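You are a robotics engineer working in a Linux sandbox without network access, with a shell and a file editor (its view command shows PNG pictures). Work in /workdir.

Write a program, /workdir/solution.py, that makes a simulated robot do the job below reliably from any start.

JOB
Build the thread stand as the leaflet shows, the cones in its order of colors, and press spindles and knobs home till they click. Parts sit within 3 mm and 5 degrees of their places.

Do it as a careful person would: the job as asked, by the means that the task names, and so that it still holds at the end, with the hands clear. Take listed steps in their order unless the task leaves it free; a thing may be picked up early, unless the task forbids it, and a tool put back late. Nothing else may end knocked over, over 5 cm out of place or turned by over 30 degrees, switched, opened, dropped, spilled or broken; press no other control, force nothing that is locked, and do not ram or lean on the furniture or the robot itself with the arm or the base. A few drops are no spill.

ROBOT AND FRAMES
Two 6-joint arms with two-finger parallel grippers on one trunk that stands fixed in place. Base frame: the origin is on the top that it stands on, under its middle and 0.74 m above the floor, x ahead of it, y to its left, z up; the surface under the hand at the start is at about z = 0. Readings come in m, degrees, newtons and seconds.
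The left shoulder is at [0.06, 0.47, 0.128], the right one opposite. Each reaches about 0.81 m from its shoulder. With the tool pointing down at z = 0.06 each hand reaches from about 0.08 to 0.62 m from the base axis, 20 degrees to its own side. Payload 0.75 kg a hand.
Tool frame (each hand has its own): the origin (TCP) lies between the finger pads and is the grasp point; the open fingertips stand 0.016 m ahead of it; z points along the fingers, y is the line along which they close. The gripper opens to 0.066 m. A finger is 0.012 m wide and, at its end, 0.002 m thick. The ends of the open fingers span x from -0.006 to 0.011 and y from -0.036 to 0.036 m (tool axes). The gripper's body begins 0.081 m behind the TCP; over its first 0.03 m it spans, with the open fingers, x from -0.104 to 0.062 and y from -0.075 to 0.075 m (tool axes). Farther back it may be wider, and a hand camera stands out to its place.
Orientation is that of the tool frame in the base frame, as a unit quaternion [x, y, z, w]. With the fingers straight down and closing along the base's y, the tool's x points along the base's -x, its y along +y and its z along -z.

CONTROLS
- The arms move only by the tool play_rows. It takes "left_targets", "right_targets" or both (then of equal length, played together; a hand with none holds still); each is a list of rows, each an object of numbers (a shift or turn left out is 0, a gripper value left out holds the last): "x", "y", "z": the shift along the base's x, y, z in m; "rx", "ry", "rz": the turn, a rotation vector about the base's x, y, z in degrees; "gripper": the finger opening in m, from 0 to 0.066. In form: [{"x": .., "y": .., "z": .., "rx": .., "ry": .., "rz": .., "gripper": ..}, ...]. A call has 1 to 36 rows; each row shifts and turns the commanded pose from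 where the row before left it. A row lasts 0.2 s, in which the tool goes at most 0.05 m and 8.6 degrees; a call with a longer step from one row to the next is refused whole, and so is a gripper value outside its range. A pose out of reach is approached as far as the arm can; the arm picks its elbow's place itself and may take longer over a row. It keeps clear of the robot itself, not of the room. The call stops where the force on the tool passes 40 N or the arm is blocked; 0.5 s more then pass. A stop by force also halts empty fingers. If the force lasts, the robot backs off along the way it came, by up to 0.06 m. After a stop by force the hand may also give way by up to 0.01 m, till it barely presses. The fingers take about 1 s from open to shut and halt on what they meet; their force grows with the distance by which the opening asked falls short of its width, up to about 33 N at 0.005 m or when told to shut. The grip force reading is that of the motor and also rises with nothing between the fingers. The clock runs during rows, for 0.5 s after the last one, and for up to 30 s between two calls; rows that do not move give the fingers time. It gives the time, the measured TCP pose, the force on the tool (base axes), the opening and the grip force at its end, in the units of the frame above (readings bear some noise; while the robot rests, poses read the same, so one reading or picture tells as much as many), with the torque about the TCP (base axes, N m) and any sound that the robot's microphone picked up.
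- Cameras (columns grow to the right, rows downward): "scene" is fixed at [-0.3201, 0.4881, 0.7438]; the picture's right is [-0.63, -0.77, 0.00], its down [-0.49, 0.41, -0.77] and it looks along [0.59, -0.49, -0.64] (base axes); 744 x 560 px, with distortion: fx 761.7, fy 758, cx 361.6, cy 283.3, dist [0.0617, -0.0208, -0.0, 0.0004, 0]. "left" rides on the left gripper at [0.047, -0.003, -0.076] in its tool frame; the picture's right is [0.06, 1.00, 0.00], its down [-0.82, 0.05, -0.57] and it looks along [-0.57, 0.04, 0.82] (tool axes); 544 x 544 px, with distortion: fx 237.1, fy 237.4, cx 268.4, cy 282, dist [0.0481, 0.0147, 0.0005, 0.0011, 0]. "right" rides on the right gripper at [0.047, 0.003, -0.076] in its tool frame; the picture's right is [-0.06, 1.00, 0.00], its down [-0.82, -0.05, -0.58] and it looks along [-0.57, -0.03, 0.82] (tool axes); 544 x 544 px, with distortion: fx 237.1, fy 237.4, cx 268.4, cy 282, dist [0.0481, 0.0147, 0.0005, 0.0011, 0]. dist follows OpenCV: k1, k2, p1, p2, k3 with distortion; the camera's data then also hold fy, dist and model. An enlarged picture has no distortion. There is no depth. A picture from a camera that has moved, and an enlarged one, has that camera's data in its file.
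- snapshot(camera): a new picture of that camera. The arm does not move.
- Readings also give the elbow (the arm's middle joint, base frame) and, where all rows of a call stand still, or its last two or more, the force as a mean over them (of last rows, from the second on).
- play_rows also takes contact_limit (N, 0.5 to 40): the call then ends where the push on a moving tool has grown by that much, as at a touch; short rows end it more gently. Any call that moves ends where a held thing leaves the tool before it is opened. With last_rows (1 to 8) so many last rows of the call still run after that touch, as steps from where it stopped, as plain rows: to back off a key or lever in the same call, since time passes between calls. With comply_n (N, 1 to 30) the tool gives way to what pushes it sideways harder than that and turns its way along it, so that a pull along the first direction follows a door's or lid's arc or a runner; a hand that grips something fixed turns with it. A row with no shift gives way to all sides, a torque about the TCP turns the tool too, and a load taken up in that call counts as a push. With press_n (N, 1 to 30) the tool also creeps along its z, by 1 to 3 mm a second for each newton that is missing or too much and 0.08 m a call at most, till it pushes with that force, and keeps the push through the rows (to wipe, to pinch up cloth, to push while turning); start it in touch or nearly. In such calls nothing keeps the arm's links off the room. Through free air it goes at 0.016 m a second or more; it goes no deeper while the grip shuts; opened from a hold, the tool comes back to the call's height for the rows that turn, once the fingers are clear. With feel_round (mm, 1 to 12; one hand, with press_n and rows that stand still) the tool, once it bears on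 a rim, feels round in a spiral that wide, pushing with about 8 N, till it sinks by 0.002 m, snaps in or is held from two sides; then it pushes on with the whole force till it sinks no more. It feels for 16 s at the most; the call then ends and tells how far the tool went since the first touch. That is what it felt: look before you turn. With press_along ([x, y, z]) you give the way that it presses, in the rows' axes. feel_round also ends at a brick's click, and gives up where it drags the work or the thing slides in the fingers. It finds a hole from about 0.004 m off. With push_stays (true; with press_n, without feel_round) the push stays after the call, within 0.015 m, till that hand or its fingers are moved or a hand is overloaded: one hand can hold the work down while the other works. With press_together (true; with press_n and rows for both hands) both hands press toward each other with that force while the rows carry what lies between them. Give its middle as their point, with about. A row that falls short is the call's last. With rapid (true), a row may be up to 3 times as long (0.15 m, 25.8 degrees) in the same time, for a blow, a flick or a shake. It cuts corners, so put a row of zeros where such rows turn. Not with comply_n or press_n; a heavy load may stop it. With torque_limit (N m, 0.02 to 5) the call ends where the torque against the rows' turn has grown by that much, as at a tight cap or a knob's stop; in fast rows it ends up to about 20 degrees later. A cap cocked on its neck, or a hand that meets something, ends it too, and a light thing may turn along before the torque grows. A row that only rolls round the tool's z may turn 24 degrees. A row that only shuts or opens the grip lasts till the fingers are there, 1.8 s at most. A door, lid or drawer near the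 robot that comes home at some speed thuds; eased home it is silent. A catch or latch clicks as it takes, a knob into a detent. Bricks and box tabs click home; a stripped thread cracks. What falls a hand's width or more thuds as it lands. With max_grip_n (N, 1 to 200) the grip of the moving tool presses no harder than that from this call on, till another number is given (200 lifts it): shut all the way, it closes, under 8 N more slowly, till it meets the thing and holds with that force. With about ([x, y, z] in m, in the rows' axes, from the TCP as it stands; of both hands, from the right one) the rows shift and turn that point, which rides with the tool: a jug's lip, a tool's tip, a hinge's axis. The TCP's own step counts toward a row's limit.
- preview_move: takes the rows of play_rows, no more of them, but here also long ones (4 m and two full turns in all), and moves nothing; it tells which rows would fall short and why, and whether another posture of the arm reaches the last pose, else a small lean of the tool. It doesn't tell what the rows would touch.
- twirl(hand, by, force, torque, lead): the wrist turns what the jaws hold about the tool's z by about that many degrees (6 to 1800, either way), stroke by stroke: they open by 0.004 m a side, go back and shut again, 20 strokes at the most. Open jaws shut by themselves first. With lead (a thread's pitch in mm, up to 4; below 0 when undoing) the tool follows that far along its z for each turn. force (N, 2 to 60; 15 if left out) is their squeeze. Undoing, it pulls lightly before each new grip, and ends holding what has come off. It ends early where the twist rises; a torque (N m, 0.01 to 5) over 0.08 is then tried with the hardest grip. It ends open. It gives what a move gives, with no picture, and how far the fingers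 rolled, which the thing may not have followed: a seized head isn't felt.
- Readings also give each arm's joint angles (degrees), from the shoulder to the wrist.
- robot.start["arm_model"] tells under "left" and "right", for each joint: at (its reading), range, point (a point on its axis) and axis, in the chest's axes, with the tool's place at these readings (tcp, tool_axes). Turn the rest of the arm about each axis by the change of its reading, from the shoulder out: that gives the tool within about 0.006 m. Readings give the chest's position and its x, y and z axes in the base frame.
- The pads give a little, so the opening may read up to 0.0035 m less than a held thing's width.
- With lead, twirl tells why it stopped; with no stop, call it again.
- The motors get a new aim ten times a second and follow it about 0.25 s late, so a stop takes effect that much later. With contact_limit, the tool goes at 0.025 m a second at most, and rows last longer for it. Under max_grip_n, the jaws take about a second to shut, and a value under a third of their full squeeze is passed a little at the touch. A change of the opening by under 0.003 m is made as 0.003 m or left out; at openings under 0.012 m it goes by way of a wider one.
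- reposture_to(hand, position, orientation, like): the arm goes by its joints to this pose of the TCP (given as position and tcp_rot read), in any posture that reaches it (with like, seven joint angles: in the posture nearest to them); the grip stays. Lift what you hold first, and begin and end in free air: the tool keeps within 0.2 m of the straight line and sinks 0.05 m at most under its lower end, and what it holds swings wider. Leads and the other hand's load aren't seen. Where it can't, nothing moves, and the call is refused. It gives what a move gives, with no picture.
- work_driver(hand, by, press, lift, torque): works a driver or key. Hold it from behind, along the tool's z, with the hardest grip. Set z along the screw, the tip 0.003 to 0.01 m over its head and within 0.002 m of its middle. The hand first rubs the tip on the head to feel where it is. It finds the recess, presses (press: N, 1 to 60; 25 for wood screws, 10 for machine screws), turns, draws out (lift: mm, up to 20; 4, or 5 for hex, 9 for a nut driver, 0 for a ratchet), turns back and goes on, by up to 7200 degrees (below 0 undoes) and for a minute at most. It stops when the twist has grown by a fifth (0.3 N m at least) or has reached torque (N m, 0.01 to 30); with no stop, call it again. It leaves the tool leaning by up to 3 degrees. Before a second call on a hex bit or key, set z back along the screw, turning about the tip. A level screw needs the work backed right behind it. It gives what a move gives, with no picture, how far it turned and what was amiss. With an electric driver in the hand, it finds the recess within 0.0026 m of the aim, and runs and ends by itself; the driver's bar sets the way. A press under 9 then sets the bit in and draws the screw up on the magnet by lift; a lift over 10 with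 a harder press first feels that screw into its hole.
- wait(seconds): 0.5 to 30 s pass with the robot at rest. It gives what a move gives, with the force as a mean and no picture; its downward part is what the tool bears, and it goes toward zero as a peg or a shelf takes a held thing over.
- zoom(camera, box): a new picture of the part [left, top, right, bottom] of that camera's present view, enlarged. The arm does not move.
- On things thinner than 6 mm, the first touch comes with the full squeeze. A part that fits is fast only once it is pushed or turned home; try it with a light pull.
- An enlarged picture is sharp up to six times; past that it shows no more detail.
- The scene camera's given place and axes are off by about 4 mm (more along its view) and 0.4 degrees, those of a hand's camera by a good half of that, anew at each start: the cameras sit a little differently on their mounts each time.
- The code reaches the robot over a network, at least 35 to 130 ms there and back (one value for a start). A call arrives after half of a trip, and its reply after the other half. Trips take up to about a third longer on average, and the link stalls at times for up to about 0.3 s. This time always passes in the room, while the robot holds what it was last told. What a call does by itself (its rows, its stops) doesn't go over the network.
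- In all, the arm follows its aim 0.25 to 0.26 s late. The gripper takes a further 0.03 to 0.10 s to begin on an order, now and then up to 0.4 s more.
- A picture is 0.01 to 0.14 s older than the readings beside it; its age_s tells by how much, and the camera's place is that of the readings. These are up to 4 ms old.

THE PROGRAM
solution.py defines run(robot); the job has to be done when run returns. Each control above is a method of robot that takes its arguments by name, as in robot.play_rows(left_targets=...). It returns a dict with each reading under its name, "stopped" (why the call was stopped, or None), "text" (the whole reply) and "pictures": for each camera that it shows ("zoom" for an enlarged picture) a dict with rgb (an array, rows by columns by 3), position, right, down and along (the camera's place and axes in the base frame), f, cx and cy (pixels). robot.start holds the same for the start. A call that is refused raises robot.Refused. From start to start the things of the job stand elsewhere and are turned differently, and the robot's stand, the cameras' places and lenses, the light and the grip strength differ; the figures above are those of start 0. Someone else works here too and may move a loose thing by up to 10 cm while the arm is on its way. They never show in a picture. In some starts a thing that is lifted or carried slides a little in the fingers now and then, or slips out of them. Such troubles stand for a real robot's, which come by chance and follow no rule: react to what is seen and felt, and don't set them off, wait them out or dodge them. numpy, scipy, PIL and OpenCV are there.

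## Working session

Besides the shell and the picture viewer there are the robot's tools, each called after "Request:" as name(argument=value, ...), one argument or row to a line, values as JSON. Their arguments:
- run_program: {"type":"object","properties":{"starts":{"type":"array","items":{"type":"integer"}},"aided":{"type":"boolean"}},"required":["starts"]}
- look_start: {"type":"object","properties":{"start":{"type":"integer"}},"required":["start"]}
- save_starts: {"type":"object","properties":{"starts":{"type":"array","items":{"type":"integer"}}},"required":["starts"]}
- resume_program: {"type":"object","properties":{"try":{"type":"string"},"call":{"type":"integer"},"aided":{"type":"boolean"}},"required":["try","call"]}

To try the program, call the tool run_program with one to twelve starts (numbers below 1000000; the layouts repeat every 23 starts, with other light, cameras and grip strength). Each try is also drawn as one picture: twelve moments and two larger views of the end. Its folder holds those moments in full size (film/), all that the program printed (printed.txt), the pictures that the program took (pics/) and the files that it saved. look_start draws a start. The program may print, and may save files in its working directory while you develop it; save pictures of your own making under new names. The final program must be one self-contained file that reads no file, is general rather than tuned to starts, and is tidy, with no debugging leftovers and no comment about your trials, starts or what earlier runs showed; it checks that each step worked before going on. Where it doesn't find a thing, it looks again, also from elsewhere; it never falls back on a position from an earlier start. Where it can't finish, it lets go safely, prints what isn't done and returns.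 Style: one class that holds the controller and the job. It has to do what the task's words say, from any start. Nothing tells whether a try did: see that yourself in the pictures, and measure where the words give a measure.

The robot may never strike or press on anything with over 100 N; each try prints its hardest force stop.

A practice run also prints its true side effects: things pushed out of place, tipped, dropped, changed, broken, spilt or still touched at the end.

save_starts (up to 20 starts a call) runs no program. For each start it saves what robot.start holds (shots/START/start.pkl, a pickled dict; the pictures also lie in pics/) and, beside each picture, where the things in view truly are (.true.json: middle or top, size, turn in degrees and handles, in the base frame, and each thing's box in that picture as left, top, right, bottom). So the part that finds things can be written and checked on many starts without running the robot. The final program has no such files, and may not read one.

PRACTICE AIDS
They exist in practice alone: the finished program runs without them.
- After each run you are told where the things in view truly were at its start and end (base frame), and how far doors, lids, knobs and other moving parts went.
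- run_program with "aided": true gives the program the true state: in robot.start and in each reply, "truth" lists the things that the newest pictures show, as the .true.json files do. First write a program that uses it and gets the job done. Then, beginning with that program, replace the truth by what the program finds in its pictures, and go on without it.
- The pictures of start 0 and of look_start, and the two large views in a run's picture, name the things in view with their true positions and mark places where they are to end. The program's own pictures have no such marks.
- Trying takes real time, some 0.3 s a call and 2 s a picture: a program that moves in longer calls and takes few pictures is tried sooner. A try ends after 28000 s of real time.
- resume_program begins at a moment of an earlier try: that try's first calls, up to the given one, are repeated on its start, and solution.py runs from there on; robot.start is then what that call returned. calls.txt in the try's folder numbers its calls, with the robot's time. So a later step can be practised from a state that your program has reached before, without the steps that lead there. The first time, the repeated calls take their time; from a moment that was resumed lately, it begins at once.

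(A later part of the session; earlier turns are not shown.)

```bash
cd /workdir && cat src/50_class.py | sed -n 200,400p; cat src/60_find.py
```

```text
        return min(gaps)

    def load(self, hand):
        thing = self.things.get(self.held(hand))
        return thing and carry_balls(thing.local, BALLS[thing.kind])

    def width(self, hand):
        return min(self.state[hand + "_grip_width"], OPEN)

    def route(self, hand, goal, opening=None, margin=0.02):
        """Joint angles of a clear way to the goal's joint angles, or None."""
        arm, start = self.arm[hand], self.joints(hand)
        balls, load = np.r_[self.scenery(), self.arm_balls(HANDS[hand == "left"])], self.load(hand)
        boxes = hand_boxes(max(self.width(hand), opening or 0))

        def lowest(T):
            return min(undersides(boxes, T).min(), 9 if load is None else bottom(carry_balls(T, load)))

        ends = [(self.tool(hand, q)[:3, 3], self.gap(hand, q, balls, boxes, load), lowest(self.tool(hand, q))) for q in (start, goal)]

        def raised(q, z, inward):
            T = self.tool(hand, q)
            T[:2, 3] += inward * unit((arm.shoulder - T[:3, 3])[:2])
            T[2, 3] = max(T[2, 3], z)
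            return np.clip(arm_angles(arm.shoulder, T), JOINT_LOW, JOINT_HIGH)

        def clear(a, b):
            for s in np.random.default_rng(0).permutation(np.linspace(0, 1, int(np.abs(b - a) @ (0.6, 0.6, 0.5, 0.25, 0.25, 0.12) / 0.012) + 2)):
                q = a + s * (b - a)
                T = self.tool(hand, q)
                need = min([margin] + [gap - 0.002 + 0.1 * np.linalg.norm(T[:3, 3] - end) for end, gap, _ in ends])
                height = min([CRUISE] + [z - 0.004 + 0.7 * np.linalg.norm(T[:2, 3] - end[:2]) for end, _, z in ends])
                if lowest(T) < height or self.gap(hand, q, balls, boxes, load) < need:
                    return False
            return True

        if clear(start, goal):
            return [goal]
        low = min(end[2] for end, _, _ in ends)
        for inward in (0.0, 0.06, -0.06, 0.12):
            for z in np.arange(low + 0.04, 0.43, 0.03):
                a, b = raised(start, z, inward), raised(goal, z, inward)
                if clear(a, b) and clear(start, a) and clear(b, goal):
                    return [a, b, goal]
        rng = np.random.default_rng(1)
        trees = ([[start]], [[goal]])
        for n in range(400):
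            mine, theirs = trees[n % 2], trees[1 - n % 2]
            branch = mine[rng.integers(len(mine))]
            T = self.tool(hand, branch[-1] + rng.normal(0, (0, 0, 0, 0.1, 0.1, 0.5)))
            q = self.solve(hand, shifted(T, rng.normal((0, 0, 0.03), 0.05)))
            if q is not None and clear(branch[-1], q):
                mine.append(branch + [q])
                other = min(theirs, key=lambda b: np.abs(b[-1] - q) @ (0.6, 0.6, 0.5, 0.25, 0.25, 0.12))
                if clear(q, other[-1]):
                    way = mine[-1] + other[::-1]
                    return (way[::-1] if n % 2 else way)[1:]
        return None

    def travel(self, hand, goal, opening=None, rest=1):
        """Goes to a tool frame by a clear way."""
        q = self.solve(hand, goal)
        way = None if q is None else self.route(hand, q, opening)
        if way is None:
            raise RuntimeError(f"no clear way for the {hand} hand")
        speed, path, before = 0.026 if self.held(hand) else 0.04, [], self.joints(hand)
        for after in way:
            frames = [self.tool(hand, before + s * (after - before)) for s in np.linspace(0, 1, 5)]
            rows = sum(max(np.linalg.norm(a[:3, 3] - b[:3, 3]) / speed, np.linalg.norm(turn_vector(a[:3, :3] @ b[:3, :3].T)) / 0.125)
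                       for a, b in zip(frames, frames[1:]))
            if rows > 0.02:
                n = int(np.ceil(rows)) + 2
                shares = np.cumsum(np.minimum(np.minimum(np.arange(n), np.arange(n)[::-1]) + 1, 3))
                path += [before + s * (after - before) for s in shares / shares[-1]]
                before = after
        stopped = self.drive(hand, path or [q], rest=rest, opening=opening)
        if stopped or np.linalg.norm(self.tool(hand)[:3, 3] - goal[:3, 3]) > 0.02:
            raise RuntimeError(f"the {hand} hand did not get there ({stopped})")

    def park(self, hand):
        goal = frame((0.26, SIDE[hand] * 0.53, 0.27), tool_axes(SIDE[hand] * 0.2))
        if np.linalg.norm(self.tool(hand)[:3, 3] - goal[:3, 3]) > 0.03:
            self.travel(hand, goal, rest=0)

    # ---- Cameras

    def look(self, camera, points=None, border=0.1):
        """A picture free of distortion, enlarged to the points if any are given."""
        lens = self.lens[camera]
        size = np.array(lens["rgb"].shape[1::-1], float)
        box = np.r_[0, 0, size]
        if points is not None:
            pose = self.camera_frame(lens) if camera == "scene" else self.tool(camera) @ self.arm[camera].mount
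            c = carry(inverse(pose), points)
            n = c[:, :2] / np.maximum(c[:, 2:], 0.3 * np.linalg.norm(c, axis=1, keepdims=True))
            r2 = (n ** 2).sum(1, keepdims=True)
            k1, k2 = lens.get("dist", (0, 0))[:2]
            pixels = np.clip(n * (1 + k1 * r2 + k2 * r2 ** 2) * lens["f"] + (lens["cx"], lens["cy"]), 0, size)
            half = size * np.clip((np.ptp(pixels, axis=0) / size).max() * (1 + 2 * border), 1 / 6, 1) / 2
            middle = np.clip((pixels.min(0) + pixels.max(0)) / 2, half, size - half)
            box = np.clip(np.r_[middle - half, middle + half], 0, np.r_[size, size])
        picture = self.robot.zoom(camera=camera, box=[round(float(b), 1) for b in box])["pictures"]["zoom"]
        return self.make_view(camera, picture)

    def make_view(self, camera, picture):
        view = new_view(picture["rgb"])
        view.camera, view.f, view.centre, view.pose = camera, picture["f"], np.array([picture["cx"], picture["cy"]]), self.camera_frame(picture)
        if camera in HANDS:
            arm = self.arm[camera]
            view.read_joints = arm_angles(arm.shoulder, frame(self.reading(camera)[:3, 3], view.pose[:3, :3] @ arm.told_mount[:3, :3].T))
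            view.tool = self.tool(camera, view.read_joints + arm.zero)
            view.pose = view.tool @ arm.mount
            w = self.width(camera) / 2
            for s in (-1, 1):
                corners = [(x, s * (w + y), z) for z, xs, ys in FINGER for x in xs for y in ys]
                outline = np.clip(project(view, carry(view.tool, corners)), -3e4, 3e4).astype(np.int32)
                cv2.fillConvexPoly(view.free, cv2.convexHull(outline), 0)
        return view

    # ---- Calibration

    def find_base(self):
        """Notes the base's rough pose, from high above or from the scene camera."""
        for hand, x, y, heading in (("left", 0.22, 0.1, 0.0), ("right", 0.22, -0.1, 0.0), ("left", 0.12, 0.12, -0.3),
                                    ("right", 0.3, -0.13, 0.3), ("left", 0.3, 0.16, -0.3), ("right", 0.12, -0.14, 0.3)):
            self.park(HANDS[hand == "left"])
            self.travel(hand, frame((x, y, 0.29), tool_axes(heading)))
            for camera in (hand, "scene"):
                fit = spot_base(self.look(camera))
                if fit:
                    return self.note("base", level_pose((*fit.pose[:2, 3], yaw_of(fit.pose)), BASE_TOP))
        raise RuntimeError("the base was not found")

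    def calibration_frames(self, hand):
        """Tool frames that show the base with the wrist set in many ways."""
        shoulder, side = self.arm[hand].shoulder, SIDE[hand]
        for heading, lean, tip, height, aside in ((0, 0, 0, 0.22, 0.04), (75, 0, 0, 0.22, 0.03), (-60, 0, 0, 0.22, 0.05), (0, 0, 0, 0.3, 0.1),
                                                  (-30, 25, 0, 0.22, 0.0), (-70, 35, 0, 0.22, -0.04), (-120, 0, 0, 0.22, 0.05), (-60, 10, 25, 0.22, 0.0),
                                                  (-60, 10, -25, 0.22, 0.0), (20, -15, 0, 0.22, 0.03), (-90, 15, 0, 0.27, 0.0), (-10, 30, 0, 0.24, 0.08)):
            R = turn_z(side * np.radians(heading)) @ turn(np.radians([tip, 0, 0])) @ tool_axes(0, np.radians(lean))
            sight = R @ unit(np.array([-0.2, 0, 1.0]))
            target = self.pose("base")[:3, 3] + (0, side * aside, 0)
            T = frame(target + sight * (height - BASE_TOP) / sight[2] + 0.03 * R[:, 0] * (-1, -1, 0), R)
            T[0, 3] = np.clip(T[0, 3], 0.08, 0.36)
            for _ in range(8):
                if self.solve(hand, T) is not None:
                    yield T
                    break
                T = shifted(T, 0.015 * unit((shoulder - T[:3, 3]) * (1, 1, 0)))

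    def calibrate(self):
        """Finds each joint's zero and each camera's seat from many views of the base."""
        shots = []
        corners = [(x, y, 0) for x in (-0.18, 0.18) for y in (-0.06, 0.05)]
        for hand in HANDS:
            self.park(HANDS[hand == "left"])
            for T in self.calibration_frames(hand):
                try:
                    self.travel(hand, T, rest=2)
                except RuntimeError:
                    continue
                view = self.look(hand, carry(self.pose("base"), corners))
                fit = spot_base(view)
                if fit:
                    shots.append(Record(hand=hand, q=view.read_joints, base=inverse(view.pose) @ fit.pose,
                                        root=np.linalg.cholesky(np.linalg.inv(fit.cover + np.diag(np.square([2e-4] * 3 + [8e-4] * 3)))).T))
                    misfits = self.fit_arms(shots)
        if shots:
            shots = [shot for shot, misfit in zip(shots, misfits) if misfit < 15]
        if min(sum(s.hand == hand for s in shots) for hand in HANDS) < 4:
            raise RuntimeError("too few views of the base to calibrate the arms")
        self.fit_arms(shots)

    def fit_arms(self, shots):
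        """Fits the zeros, the cameras' seats and the base's pose to the shots; tells how badly each shot fits."""
        spread = np.tile([0.015, 0.008, 0.008, 0.025, 0.025, 0.025, 0.0025, 0.0025, 0.0025, 0.004, 0.004, 0.004], 2)
        first = {hand: 12 * k for k, hand in enumerate(HANDS)}

        def mount(x, hand):
            return self.arm[hand].told_mount @ frame(x[first[hand] + 6:][:3], turn(x[first[hand] + 9:][:3]))

        def misses(x):
            mounts, base, out = {hand: mount(x, hand) for hand in HANDS}, inverse(level_pose(x[24:], BASE_TOP)), [x[:24] / spread]
            for s in shots:
                D = base @ self.tool(s.hand, s.q + x[first[s.hand]:][:6]) @ mounts[s.hand] @ s.base
                out.append(s.root @ np.r_[D[:3, 3], cv2.Rodrigues(D[:3, :3])[0].ravel()])
            return np.concatenate(out)

        base = self.pose("base")
        x = np.r_[self.arm["left"].calibration, self.arm["right"].calibration, base[:2, 3], yaw_of(base)]
        fit = least_squares(misses, x, x_scale=0.01, loss="soft_l1", f_scale=2.5, max_nfev=25)
        self.note("base", level_pose(fit.x[24:], BASE_TOP))
        for hand, arm in self.arm.items():
            arm.calibration = fit.x[first[hand]:][:12]
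            arm.zero, arm.mount = arm.calibration[:6], mount(fit.x, hand)
        return np.abs(fit.fun[24:].reshape(-1, 6)).max(1)

    # ---- Finding things

    def gone(self, name, view):
        """Whether the view shows bare table where the map has the thing."""
        points = self.balls([name])[:, :3]
        shown = in_sight(view, points, self.screen(name)) & (unit(view.pose[:3, 3] - points)[:, 2] > 0.7)
        return shown.mean() > 0.3 and sample(coloured(view, "table"), project(view, points[shown]), cv2.INTER_NEAREST).mean() > 0.5

    def guesses(self, name, views):
        """Poses at which the views show the thing's colour and the map has nothing of that colour."""
        thing = self.things[name]
        known = self.balls(n for n, other in self.things.items() if not other.lost and (other.colour == thing.colour or n == "leaflet"))
        for view in views:
            coloured(view, thing.colour)
        views = [masked(view, known) for view in views]
        if thing.kind == "pad":
            return [shifted(T, -0.01 * UP) for T in flat_shapes(views, "dark", 0.01, 0.024, [0], 0.45)]
        if thing.kind in TURNED:
            z, least, most = {"cone": (0.035, 4e-4, 9e-3), "knob": (0.01, 1e-4, 1.5e-3)}[thing.kind]
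            points = [(-rays(view, pixel)[2], on_level(view, pixel, z)) for view in views for pixel in blobs(view, thing.colour, z, least, most)]
            return [frame(p - z * UP) for _, p in sorted(points, key=lambda p: -p[0])]
        z, half, origin = {"base": (BASE_TOP, (0.168, 0.042), (0, 0.006, 0)), "rack": (RACK_TOP, (0.067, 0.0445), (0, 0, -RACK_TOP)),
                           "bar": (REST_TOP + 0.009, (0.16, 0.011), (0, 0, -0.009))}[thing.kind]
        shapes = flat_shapes(views, thing.colour, z, half, np.radians(np.arange(0, 180, 3)), 0.35)
        return [T @ frame(R=turn_z(a)) @ frame(origin) for T in shapes for a in ((0, np.pi) if name == "base" else (0,))]

    def spot(self, name, views):
        """Looks for a lost thing in wide views and notes where it is."""
        kind, screen, fits = self.things[name].kind, self.screen(name), []
        for T in self.guesses(name, views)[:6] + ([] if self.things[name].local is None else [self.pose(name)]):
            points = carry(T, BALLS[kind][:, :3])
            best = sorted(views, key=lambda v: -in_sight(v, points, screen).mean() * unit(v.pose[:3, 3] - T[:3, 3])[2])[:2]
            spread = (0.008, 0.008, 0.001, 0, 0, 0 if kind in TURNED else 0.04)
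            fits += [fit_pose([view], kind, T, spread, (0.008, 0.004, 0.002, 0.001), screen=screen) for view in best]
            if max(fit.share * (fit.count > 40) for fit in fits) > 0.8:
                break
        fit = max(fits, key=lambda f: f.share * (f.count > 25), default=None)
        if fit and fit.share > {"knob": 0.3, "pad": 0.4, "cone": 0.5}.get(kind, 0.65) and fit.count > 25:
            self.note(name, fit.pose)
            LOG("spotted", name, fit.pose[:3, 3] * 1e3, round(fit.share, 2), fit.count)  # dev
            if name == "bar" and self.things["rest"].lost:
                self.note("rest", shifted(fit.pose, -fit.pose[2, 3] * UP))

    def notice(self, views):
        """Checks the map against wide views, and looks in them for all that is lost."""
        if self.things["leaflet"].lost:
            leaflet = max(filter(None, map(spot_leaflet, views)), key=lambda found: found.share, default=None)
            if leaflet:
                self.note("leaflet", leaflet.pose)
                self.order = leaflet.order
        for name, thing in self.things.items():
            if thing.colour and thing.on is None and not thing.lost and self.pose(name)[2, 2] > 0.4:
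                if not thing.lost and any(self.gone(name, view) for view in views): LOG("GONE", name, self.pose(name)[:3, 3] * 1e3)  # dev
                thing.lost = any(self.gone(name, view) for view in views)
        for name, thing in self.things.items():
            if thing.colour and thing.lost and not thing.stray:
                self.spot(name, views)

    def outlook(self, hand, goal):
        """A wide view from a tool frame, or None if the hand cannot get there."""
        try:
            self.park(HANDS[hand == "left"])
            self.travel(hand, goal, opening=OPEN, rest=2)
        except RuntimeError:
            return None
        return self.look(hand)

    def viewpoints(self, point, distance):
        """Hands and tool frames whose camera sees the point from that far, the handiest first."""
        found, balls = [], self.scenery()
        for hand in HANDS:
            for heading, lean in product(np.radians(np.arange(-180, 180, 20)), (0, -0.35, 0.35)):
                R = tool_axes(heading, lean)
                T = frame(point - R @ (self.arm[hand].mount[:3, 3] + distance * SIGHT), R)
                strain = self.strain(hand, T) + 3 * abs(lean)
                if strain < 6 and T[2, 3] > CRUISE + 0.02 and self.gap(hand, self.solve(hand, T), balls, hand_boxes(OPEN)) > 0.02:
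                    found.append((strain, hand, T))
        return [entry[1:] for entry in sorted(found, key=lambda entry: entry[0])]

    def stock_rack(self):
        """Tells the posts in the rack from the spindles by their outlines."""
        rods = [name for name, thing in self.things.items() if thing.kind in RODS]
        for hand, T in self.viewpoints(self.pose("rack")[:3, 3] + 0.09 * UP, 0.3)[:12:2]:
            view = self.outlook(hand, T)
            self.notice([view] if view else [])
            if view and not self.things["rack"].lost:
                feet = carry(self.pose("rack"), [(x, y, RACK_FLOOR) for x, y in RACK_HOLES])
                view = self.look(hand, np.r_[feet, feet + 0.171 * UP])
                fits = [[fit_pose([view], kind, frame(foot), (0.003, 0.003, 0.001, 0, 0, 0), (0.004, 0.002, 0.001))
                         for kind in RODS] for foot in feet]
                fits.sort(key=lambda pair: pair[1].share - pair[0].share)
                tall = [int(self.things[name].kind == "post") for name in rods]
                LOG("rack", [(round(a.share, 2), round(b.share, 2)) for a, b in fits])  # dev
                if all(pair[k].share > max(0.4, pair[1 - k].share + 0.05) for pair, k in zip(fits, tall)):
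                    for name, pair, k in zip(rods, fits, tall):
                        self.note(name, pair[k].pose, "rack")
                    return
        raise RuntimeError("the rods in the rack could not be told apart")

    def missing(self):
        """The lost things that are still worth a search."""
        return [name for name, thing in self.things.items()
                if thing.lost and self.searches[name] < 2 and (thing.colour or thing.local is not None or name == "leaflet")]

    def survey(self):
        """Looks over the whole table with both hands."""
        views = [self.outlook(hand, frame((x, SIDE[hand] * y, 0.28), tool_axes(0, np.radians(lean)))) for hand in HANDS[::-1] for x, y, lean in OUTLOOKS]
        self.notice([view for view in views if view])
        self.search()
        for name in ("leaflet", "rack"):
            if self.things[name].lost:
                raise RuntimeError(f"the {name} was not found")
        self.stock_rack()

    def search(self):
        """Looks from place after place, nearest to where a lost thing was last seen first, till nothing is lost."""
        places = [(x, y, heading) for x in (0.06, 0.17, 0.28, 0.39, 0.5)
                  for y, heading in ((-0.42, 0.3), (-0.28, -0.5), (-0.12, 0.6), (0.0, 0.0), (0.12, -0.6), (0.28, 0.5), (0.42, -0.3))]
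        mistaken = []
        while self.missing() and places:
            known = [self.pose(name)[:2, 3] for name in self.missing() if self.things[name].local is not None]
            places.sort(key=lambda place: min([np.linalg.norm(place[:2] - last) for last in known], default=0))
            x, y, heading = places.pop(0)
            hand = HANDS[y < 0]
            frames = [frame((x, y, 0.26) - 0.15 * R[:, 2] * (1, 1, 0), R) for R in (tool_axes(heading, lean) for lean in (0, 0.25, 0.5))]
            goal = next((T for T in frames if self.strain(hand, T) < 4), None)
            view = None if goal is None else self.outlook(hand, goal)
            if view:
                self.notice([view])
                suspects = [(name, self.suspect(name, view, mistaken)) for name in self.missing() if self.things[name].kind in ROLLER]
                for name, suspect in suspects:
                    if suspect and self.things[name].lost and not self.inspect(name, view, suspect):
                        mistaken.append((name, carry_balls(suspect.pose, BALLS[self.things[name].kind])))
        self.searches.update(self.missing())

    def likely_poses(self, name, views, around, within, mistaken=()):
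        """Groups of poses at which the views show something like a part that may lie any way up."""
        thing = self.things[name]
        alike = [n for n, other in self.things.items() if not other.lost and n not in ("base", "rack", "rest")
                 and (n == "leaflet" or thing.colour in (None, other.colour))]
        strip = BRIM if thing.kind in RODS else STRIP[:len(STRIP) * (thing.colour == "dark")]
        clutter = np.concatenate([*self.fixtures.values(), self.balls(alike), carry_balls(self.pose("base"), strip), *(balls for n, balls in mistaken if n == name)])
        return roller_poses([evidence(view, thing.colour, clutter) for view in views], thing.kind, self.screen(name), around, within, self.luck)

    def usual_poses(self, name, view):
        """Where a lost part may stand upright: in a free seat or a hole of the rack near its last place, or on the table."""
        thing = self.things[name]
        seats = [self.seat(thing.kind, hole) for hole in self.holes(thing.kind) if not self.part_at(thing.kind, hole)]
        seats += [self.pose("rack") @ frame((x, y, RACK_FLOOR)) for x, y in RACK_HOLES if thing.kind in RODS]
        seats = [T for T in seats if thing.local is not None and np.linalg.norm((T - self.pose(name))[:2, 3]) < 0.03]
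        return [[T] for T in seats + (self.guesses(name, [view])[:1] if thing.colour else [])]

    def fit_closely(self, name, hand, poses, close=()):
        """Enlarges the place of the first pose and fits a part to that and to earlier close views."""
        kind = self.things[name].kind
        close = [*close, self.close_up(hand, carry_balls(poses[0], BALLS[kind]) + (0, 0, 0, 0.012 + ROLLER[kind][1] / 5))]
        fit = best_roller(close, kind, poses, self.screen(name), self.balls(["base", "rack"]))
        LOG("inspected", name, len(close), round(fit.share, 2), carry(fit.pose, ROLLER[kind][0] * UP) * 1e3, fit.pose[:3, 2])  # dev
        return Record(pose=fit.pose, share=fit.share, close=close)

    def suspect(self, name, view, mistaken):
        """The best fit of a lost part to enlargements of what is like it in the present view, or None."""
        kind, best = self.things[name].kind, None
        around, within = (np.array([0.3, 0, 0]), 1.0) if self.things[name].local is None else (self.pose(name)[:3, 3], 0.25)
        taken = np.concatenate([self.screen(name, "base", "rack", "rest"), *(balls for n, balls in mistaken if n == name)])
        for poses in self.usual_poses(name, view) + self.likely_poses(name, [view], around, within, mistaken)[:3]:
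            if in_sight(view, fronts(view.pose[:3, 3], carry_balls(poses[0], BALLS[kind])), taken).mean() > 0.5:
                fit = self.fit_closely(name, view.camera, poses)
                best = fit if fit.share > (best.share if best else 0.42) else best
                if fit.share > 0.65:
                    break
        return best

    def inspect(self, name, view, fit):
        """Looks at a suspect from two more sides, and notes its pose if it is the lost part; tells whether it is."""
        kind, views = self.things[name].kind, [view]
        middle, half, _ = ROLLER[kind]
        for hand, T in self.viewpoints(carry(fit.pose, middle * UP), 0.21 + half / 2):
            eye, at = (T @ self.arm[hand].mount)[:3, 3], carry(fit.pose, middle * UP)
            if (len(views) < 3 and fit.share > 0.3 and all(unit(eye - at) @ unit(other.pose[:3, 3] - at) < 0.88 for other in views)
                    and blocked(eye, fronts(eye, carry_balls(fit.pose, BALLS[kind])), self.screen(name, "base", "rack", "rest")).mean() < 0.3):
                views += filter(None, [self.outlook(hand, T)])
                if len(views) > len(fit.close):
                    others = self.likely_poses(name, views, at, 0.02)[:1]
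                    fit = self.fit_closely(name, hand, [fit.pose, *(T for poses in others for T in poses)], fit.close)
        if fit.share < (0.7, 0.5, 0.44)[len(views) - 1]:
            return False
        self.note(name, max(self.alike(kind, fit.pose), key=lambda T: T[2, 2]))
        self.things[name].stray = True
        self.claim_seat(name)
        self.notice(views)
        return True

    @staticmethod
    def alike(kind, pose):
        """The pose, and its reverse if the part is the same both ways up."""
        return [pose] + [reverse(kind, pose)] * (kind in ("spindle", "pad"))
```

```bash
cd /workdir && cat src/75_handle.py
```

```text
    # ---- Measuring parts

    def close_up(self, hand, balls):
        return self.look(hand, np.concatenate([balls[:, :3] + balls[:, 3:] * way for way in np.r_[np.eye(3), -np.eye(3)]]))

    def measure(self, name, views, spread, pivot=(0, 0, 0), reach=0.004, least=0.35):
        """Fits a thing to the views near where the map has it, and notes the pose; tells whether it was found there."""
        thing = self.things[name]
        fit = fit_pose(views, thing.kind, self.pose(name), spread, (reach, reach / 2, 0.001, 0.0005), pivot, self.screen(name))
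        LOG("  measure", name, round(fit.share, 2), fit.count, (carry(fit.pose, pivot) - carry(self.pose(name), pivot)) * 1e3, np.degrees(fit.pose[:2, 2]), np.sqrt(np.diag(fit.cover))[:3] * 1e3)  # dev
        found = fit.share > least and fit.count > 55 * least
        if found:
            self.note(name, fit.pose, thing.on)
        return found

    def locate(self, hand, name):
        """Measures where a part lies, from close by; it counts as lost if it is not there."""
        thing, upward = self.things[name], np.abs(self.pose(name)[2, :3])
        swing = 0.003 + 0.007 * (thing.kind in RODS) + 0.04 * upward
        spread = np.r_[0.004 - 0.0025 * upward, swing * (1, 1, thing.kind == "bar")]
        pivot = GRIP[thing.kind].heights[0] if upward[2] > 0.7 else ROLLER[thing.kind][0]
        thing.lost = not self.measure(name, [self.close_up(hand, self.balls([name]))], spread, pivot * UP, 0.005, 0.18 if thing.stray else 0.3)
        return not thing.lost

    def measure_hold(self, hand):
        """Measures how the held part sits in the fingers, where it may have slid or swung; tells whether it was seen."""
        name, width = self.held(hand), self.width(hand)
        thing, grip = self.things[name], GRIP[self.things[name].kind]
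        if width < 0.3 * grip.width:
            return False
        view = self.close_up(hand, self.balls([name]) + (0, 0, 0, 0.008))
        pivot, best, best_score = carry(inverse(thing.local), TIP - grip.depth * UP), None, 0.25
        spread = (0.002, 0.0007, 0.003, 0.015, 0.05, 0.02 * (name == "bar"))
        squash = min(1.0, (width + 0.001) / grip.width) if grip.pinch else 1.0
        for doubt, swing, sink in sorted((min(0.6 * abs(a) + 8 * abs(b), 0.25), a, b) for a in np.arange(-14, 15) * 0.07 for b in (0, 0.005, 0.01, -0.004)):
            if best_score + doubt > 0.68:
                break
            T = view.tool @ thing.local @ frame(pivot - sink * UP, turn_y(swing)) @ frame(-pivot)
            fit = fit_pose([view], thing.kind, T, spread, (0.003, 0.0015, 0.0007, 0.0005), pivot, squash=squash)
            if fit.share - doubt > best_score and fit.count > 20:
                best, best_score = fit, fit.share - doubt
        LOG("  hold", name, "unseen") if best is None else LOG("  hold", name, round(best.share, 2), best.count, "moved", (inverse(view.tool) @ best.pose - thing.local)[:3, 3] * 1e3, np.degrees((inverse(view.tool) @ best.pose - thing.local)[:3, 2]), "w", round(self.width(hand) * 1e3, 1))  # dev
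        if best:
            thing.local = inverse(view.tool) @ best.pose
        return best is not None

    def check_hold(self, hand):
        if not self.measure_hold(hand):
            raise RuntimeError(f"the {self.held(hand)} is not seen in the fingers")

    def slid(self, name, hold):
        """How far any point of a held part has moved since it was held so."""
        points = BALLS[self.things[name].kind][:, :3]
        return np.linalg.norm(carry(self.things[name].local, points) - carry(hold, points), axis=1).max()

    def measure_base(self, views, hole):
        """Measures the base afresh, true above all at that hole; tells whether it was seen."""
        at = np.array([HOLE_X[hole], 0, 0])
        self.things["base"].local[2, 3] = BASE_TOP
        seen = self.measure("base", views, (0.003, 0.003, 0.0008, 0.003, 0.003, 0.01), at)
        R = turn_z(yaw_of(self.pose("base")))
        self.things["base"].local = frame(carry(self.pose("base"), at) - R @ at, R)
        return seen

    def rod_in(self, hole):
        return self.part_at("spindle", hole) or self.part_at("post", hole)

    def top(self, name):
        """The middle of a turned part's top, in its own frame."""
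        return TURNED[self.things[name].kind].outline[-1][0] / 1000 * UP

    def find_mouth(self, hand, hole, wide):
        """Measures the point at which a part enters: the hole's mouth, or the top of the rod in it, which may lean."""
        rod = self.rod_in(hole)
        mouth = carry(self.pose("base"), (HOLE_X[hole], 0, 0))
        view = self.close_up(hand, self.balls([rod]) + (0, 0, 0, 0.012) if rod else np.array([[*mouth, 0.03]]))
        seen = self.measure_base([wide, view], hole)
        if rod:
            self.note(rod, frame(self.seat(self.things[rod].kind, hole)[:3, 3], self.pose(rod)[:3, :3]), "base")
            if self.measure(rod, [view], (0.0004, 0.0004, 0.0004, 0.012, 0.012, 0), least=0.25) or (seen and self.things[rod].home):
                return carry(self.pose(rod), self.top(rod))
        if not seen:
            self.things["base"].lost = True
            raise RuntimeError("the base is not where it was")
        if rod:
            self.lose(rod)
            raise RuntimeError(f"the {rod} is not seen in its hole")
        return carry(self.pose("base"), (HOLE_X[hole], 0, 0))

    def front_post(self, R):
        """The hole of the post that lies ahead of a hand that holds the bar with these axes."""
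        return 5 * int(R[:, 0] @ self.pose("base")[:3, 0] < 0)

    def measure_rear_post(self, hand, R):
        """Carries the bar past the post that will be out of sight behind the hand, and measures that post."""
        hole = 5 - self.front_post(R)
        tip = carry(self.pose(self.rod_in(hole)), self.top(self.rod_in(hole)))
        goal = frame(tip - R @ (self.arm[hand].mount[:3, 3] + (-0.03, 0.045 * np.sign(R[0, 1]), 0.16)), R)
        if self.strain(hand, goal) < 20:
            self.travel(hand, goal, rest=3)
            self.find_mouth(hand, hole, self.look(hand))

    def claim_seat(self, name):
        """Notes a part as seated if it sits at a free seat that it may have; tells whether it does."""
        thing, catch = self.things[name], SEAT[self.things[name].kind].catch
        for hole in self.holes(thing.kind):
            off = inverse(self.seat(thing.kind, hole)) @ self.pose(name)
            straight = off[2, 2] > np.cos(np.radians(1.3 if thing.kind == "post" else 5)) and (name != "bar" or abs(off[1, 0]) < 0.03)
            if (straight and np.hypot(*off[:2, 3]) < 0.005 and abs(off[2, 3] - catch) < 0.0027 + catch
                    and name in self.candidates(thing.kind, hole) and not self.part_at(thing.kind, hole)):
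                self.note(name, self.pose(name), "base")
                thing.hole, thing.stray = hole, False
                return True
        return False

    # ---- Handling parts

    def layout(self):
        return np.array([np.zeros(3) if thing.lost else self.pose(name)[:3, 3] for name, thing in self.things.items() if thing.on not in HANDS])

    def unmoved(self, layout):
        return np.abs(self.layout() - layout).max() < 0.006

    def pick(self, grasp):
        """Takes a part and lifts it; does nothing more once things turn out to have been moved."""
        hand, name = grasp.hand, grasp.name
        thing, grip = self.things[name], GRIP[self.things[name].kind]
        LOG("pick", name, hand, "lean %.0f" % np.degrees(np.arccos(np.clip(-grasp.hold[2, 2], -1, 1))), "cost %.1f" % grasp.total, "" if grasp.stop is None else f"stop {grasp.stop[:3, 3] * 1e3} {grasp.stop[:3, 2]}", "gape", grasp.gape, np.array(grasp.out).ravel() * 1e3)  # dev
        self.note(name, grasp.pose, thing.on)
        layout = self.layout()

        def goal(back):
            return self.pose(name) @ inverse(grasp.hold) @ frame((0, 0, -back))

        def still_there():
            found = self.locate(hand, name)
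            self.notice([self.look(hand)])
            return found and not self.claim_seat(name) and self.unmoved(layout)

        self.park(HANDS[hand == "left"])
        self.travel(hand, grasp.watch, opening=grasp.gape, rest=3)
        if not still_there():
            return
        if np.linalg.norm(goal(grasp.back)[:3, 3] - grasp.watch[:3, 3]) > 0.015:
            self.glide(hand, goal(grasp.back), 0.09, rest=2)
            if not still_there():
                return
        self.settle(hand, goal(grasp.back - 0.004), TIP, 0.0012)
        self.glide(hand, goal(0), 0.04)
        self.settle(hand, goal(0), TIP, 0.001, 4)
        LOG("  at grasp", self.miss(hand, goal(0), TIP) * 1e3)  # dev
        width = self.pinch(hand, grip.pinch) if grip.pinch else self.grip(hand, 0)
        LOG("  width", width * 1e3, self.state[hand + "_finger_force"])  # dev
        if not -0.005 < width - grip.width < 0.003:
            self.let_go(hand, grasp.gape, grasp.back)
            self.lose(name)
            raise RuntimeError(f"the fingers missed the {name}")
        T = self.tool(hand)
        hold = inverse(T) @ self.pose(name)
        if thing.kind in TURNED:
            hold = hold @ frame(R=turn_z(np.arctan2(-hold[1, 0], hold[1, 1])))
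        hold[1, 3] -= carry(hold, (0, 0, carry(inverse(hold), TIP)[2]))[1]
        thing.on, thing.local, self.offers = hand, hold, 0
        for shift in grasp.out:
            self.glide(hand, shifted(T, shift), 0.04, rest=2)
        self.check_hold(hand)

    def let_go(self, hand, opening, back):
        self.grip(hand, min(opening, OPEN))
        self.glide(hand, self.tool(hand) @ frame((0, 0, -back)), 0.06, rest=1)

    def upright(self, hand, R):
        """The tool axes nearest to R in which the held part stands straight."""
        return turn(np.cross(R @ self.things[self.held(hand)].local[:3, 2], UP)) @ R

    def set_down(self, hand, pose):
        """Sets the held part down on the table, unless the place turns out to be taken or the hold to have changed."""
        name, layout = self.held(hand), self.layout()
        thing = self.things[name]
        planned, goal = thing.local, self.setting(hand, name, thing.local, pose).tool
        LOG("set down", name, pose[:3, 3] * 1e3, pose[:3, 2])  # dev
        if goal is None:
            return
        self.travel(hand, shifted(goal, CRUISE * UP), rest=2)
        self.notice([self.look(hand)])
        self.measure_hold(hand)
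        if self.unmoved(layout) and self.slid(name, planned) < 0.004:
            goal = goal @ planned @ inverse(thing.local)
            self.glide(hand, shifted(goal, 0.008 * UP), 0.07)
            self.glide(hand, shifted(goal, -0.002 * UP), 0.02, touching=True)
            LOG("  down at", self.pose(name)[:3, 3] * 1e3)  # dev
            back = self.backing(thing.kind, thing.local)
            self.note(name, shifted(self.pose(name), (pose[2, 3] - self.pose(name)[2, 3]) * UP))
            thing.stray = pose[2, 2] < 0.99 or thing.kind in (*RODS, "bar")
            self.let_go(hand, GRIP[thing.kind].width + 0.012, back)
            if not self.locate(hand, name):
                self.lose(name)

    def put_away(self, hand):
        """Sets the held part down at any bare place: at rest if that can be done, else as it hangs in the fingers."""
        name = self.held(hand)
        thing = self.things[name]
        hanging = [resting_pose(thing.kind, spot, tool_axes(heading) @ thing.local[:3, :3])
                   for spot in self.free_spots(name, [hand]) for heading in np.radians(np.arange(0, 360, 60))]
        for poses in (self.stops(name, [hand], lying=True), hanging):
            setting = min((self.setting(hand, name, thing.local, pose) for pose in poses), key=lambda setting: setting.cost, default=None)
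            if setting and setting.tool is not None:
                return self.set_down(hand, setting.pose)
        raise RuntimeError(f"no way to set the {name} down")

    def alignment(self, hand, hole, R, wide):
        """The tool frame, turned about as R, at which the held part begins to enter, and its points that do."""
        name, R = self.held(hand), self.upright(hand, R)
        hold = self.things[name].local
        if name != "bar":
            return frame(self.find_mouth(hand, hole, wide) - R @ hold[:3, 3], R), hold[None, :3, 3]
        self.find_mouth(hand, self.front_post(R), wide)
        posts = [self.rod_in(hole) for hole in (0, 5)]
        tips = np.array([carry(self.pose(post), self.top(post)) for post in posts])
        if abs(np.linalg.norm(tips[1] - tips[0]) - np.ptp(HOLE_X)) > 0.0045:
            self.lose(min(posts, key=lambda post: self.pose(post)[2, 2]))
            raise RuntimeError("a post leans too far for the bar")
        along, wanted = R @ hold[:3, 0], unit(tips[1] - tips[0])
        R = turn_z(np.cross(along, wanted)[2] / (along @ wanted)) @ R
        return frame(tips.mean(0) - R @ hold[:3, 3], R), carry(hold, np.outer(HOLE_X[::5], (1, 0, 0)))

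    def enter(self, hand, goal, feet):
        """Brings the feet down just past the goal frame, on the arc along which the shoulder alone moves them; tells whether they went in."""
        thing, shoulder = self.things[self.held(hand)], self.arm[hand].shoulder
        hold, reach, axis = thing.local, carry(goal, feet).mean(0) - shoulder, turn_z(arm_angles(shoulder, goal)[0])[:, 1]
        stride, deepest = 0.002 if GRIP[thing.kind].pinch else 0.004, 0.008 * np.clip(reach[:2] @ reach[:2] / 0.22, 1, 1.8)

        def swung(height):
            return frame(shoulder, turn(axis * height / np.cross(axis, reach)[2])) @ frame(-shoulder) @ goal

        self.glide(hand, swung(0.009), 0.04)
        for height in (0.0065, 0.004, 0.002):
            self.steer(hand, swung(height), feet)
        astray, lag = True, 0.0
        trace = []  # dev
        for _ in range(9):
            if astray:
                self.settle(hand, swung(0.002), feet, 0.0005 + 0.0002 * len(feet))
                trace.append(self.miss(hand, goal, feet).ravel() * 1e3)  # dev
                depth = reached = 0.002
            self.steer(hand, swung(-depth), feet, touching=True)
            miss = self.miss(hand, goal, feet)
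            trace.append(miss.ravel() * 1e3)  # dev
            before, reached = reached, miss[:, 2].mean()
            if reached < -0.0015 and thing.kind not in RODS:
                lag = (carry(thing.local @ inverse(hold), feet) - feet) @ goal[2, :3] if self.measure_hold(hand) else np.inf
            entered = reached < -0.0037 and (miss[:, 2] + lag).max() < -0.0025
            if entered or np.max(lag) > 0.002 or (depth >= deepest and reached > before - 0.0003):
                break
            astray = reached > -0.001 and np.hypot(*miss[:, :2].T).max() > 0.0013
            depth = min(depth + (stride if reached < 0.001 else 0.002), deepest)
        LOG("  try", *np.round(trace, 1), "lag", np.round(lag * 1e3, 1))  # dev
        return entered

    def mate(self, hand, hole, seating):
        """Brings the held part over its hole or rod, feels it in, lowers it and lets go."""
        name, layout = self.held(hand), self.layout()
        thing, seat = self.things[name], SEAT[self.things[name].kind]
        LOG("mate", name, hole, "cost %.1f" % seating.cost, seating.drop)  # dev
        self.offers += 1
        planned, clicks = thing.local, self.clicks
        if name == "bar":
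            self.measure_rear_post(hand, seating.tool[:3, :3])
        self.travel(hand, seating.hover, rest=3)
        wide = self.look(hand)
        self.notice([wide])
        self.check_hold(hand)
        if not self.unmoved(layout) or self.slid(name, planned) > 0.008:
            return
        hold, (goal, feet) = thing.local, self.alignment(hand, hole, seating.tool[:3, :3], wide)
        if not self.enter(hand, shifted(goal, self.luck.normal(0, min(0.0003 * self.unrest, 0.001), 3) * (1, 1, 0)), feet):
            self.glide(hand, shifted(goal, HOVER * UP), 0.04)
            raise RuntimeError(f"the {name} did not go in")
        seated = shifted(goal, goal[:3, :3] @ (hold - thing.local)[:3, 3] + (seat.catch + seating.drop - seat.slide) * UP)
        for _ in range(3):
            self.glide(hand, shifted(seated, -0.001 * UP), 0.03, touching=True, rest=1)
            short = self.miss(hand, seated, feet)[:, 2].mean()
            if short < 0.002:
                break
        LOG("  lowered", self.miss(hand, seated, feet).ravel() * 1e3, INFO(self, hand))  # dev
        if name == "bar" and short > 0.006:
            self.glide(hand, shifted(goal, HOVER * UP), 0.02)
            raise RuntimeError("the bar is not on both posts")
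        back = self.backing(thing.kind, thing.local)
        self.note(name, shifted(self.seat(thing.kind, hole), seat.catch * UP))
        self.let_go(hand, GRIP[thing.kind].width + 0.012, back)
        tilt = 0.01 if thing.kind in RODS else 0.005
        view = self.close_up(hand, self.balls([name]))
        if not (self.measure(name, [view], (0.001, 0.001, 0.003, tilt, tilt, 0.01 * (name == "bar"))) and self.claim_seat(name)):
            self.lose(name)
            raise RuntimeError(f"the {name} is not seen at its seat")
        thing.home = self.clicks > clicks

    def press(self, name):
        """Presses a part home with the tips of the shut fingers, harder and harder till it clicks."""
        thing, top, stances = self.things[name], carry(self.pose(name), self.top(name)), []
        for hand in HANDS:
            frames = [frame(top - R @ TIP, R) for R in (tool_axes(heading) for heading in np.radians(np.arange(0, 360, 12)))]
            cost, T = self.stance(hand, frames, lambda T: [shifted(T, 0.03 * UP)], 0, name)
            stances.append((cost + 10 * np.linalg.norm(top - self.arm[hand].shoulder), hand, T))
        cost, hand, T = min(stances, key=lambda stance: stance[0])
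        if T is None:
            raise RuntimeError(f"no way to press the {name}")
        LOG("press", name, hand, "cost %.1f" % cost)  # dev
        self.park(HANDS[hand == "left"])
        self.travel(hand, shifted(T, 0.03 * UP), opening=0, rest=3)
        wide, layout = self.look(hand), self.layout()
        self.notice([wide])
        if not self.unmoved(layout):
            return
        view = self.close_up(hand, self.balls([name]) + (0, 0, 0, 0.01))
        self.measure_base([wide, view], thing.hole)
        if not self.measure(name, [view], (0.001, 0.001, 0.0015, 0.012, 0.012, 0)):
            self.lose(name)
            raise RuntimeError(f"the {name} is not seen at its seat")
        goal = shifted(T, carry(self.pose(name), self.top(name)) - top)
        top, clicks = carry(goal, TIP), self.clicks
        self.glide(hand, shifted(goal, 0.008 * UP), 0.05)
        self.settle(hand, shifted(goal, 0.003 * UP), TIP, 0.0008)
        self.steer(hand, shifted(goal, -0.002 * UP), TIP, touching=True)
        for force in (12, 22, 28, 33, 38, 43, 48):
            stopped = self.drive(hand, [self.solve(hand, goal)], rest=1, push=(top, -force * UP))
            LOG("  push", force, self.miss(hand, goal, TIP) * 1e3, INFO(self, hand), self.clicks - clicks)  # dev
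            if stopped or self.clicks > clicks or np.linalg.norm(self.miss(hand, goal, TIP)) > 0.008:
                break
        self.drive(hand, [self.solve(hand, goal)], touching=True)
        self.glide(hand, shifted(goal, 0.03 * UP), 0.05, rest=1)
        if self.clicks == clicks:
            raise RuntimeError(f"the {name} did not click")
        thing.home = True
        self.note(name, shifted(self.pose(name), -SEAT[thing.kind].catch * UP), "base")
```

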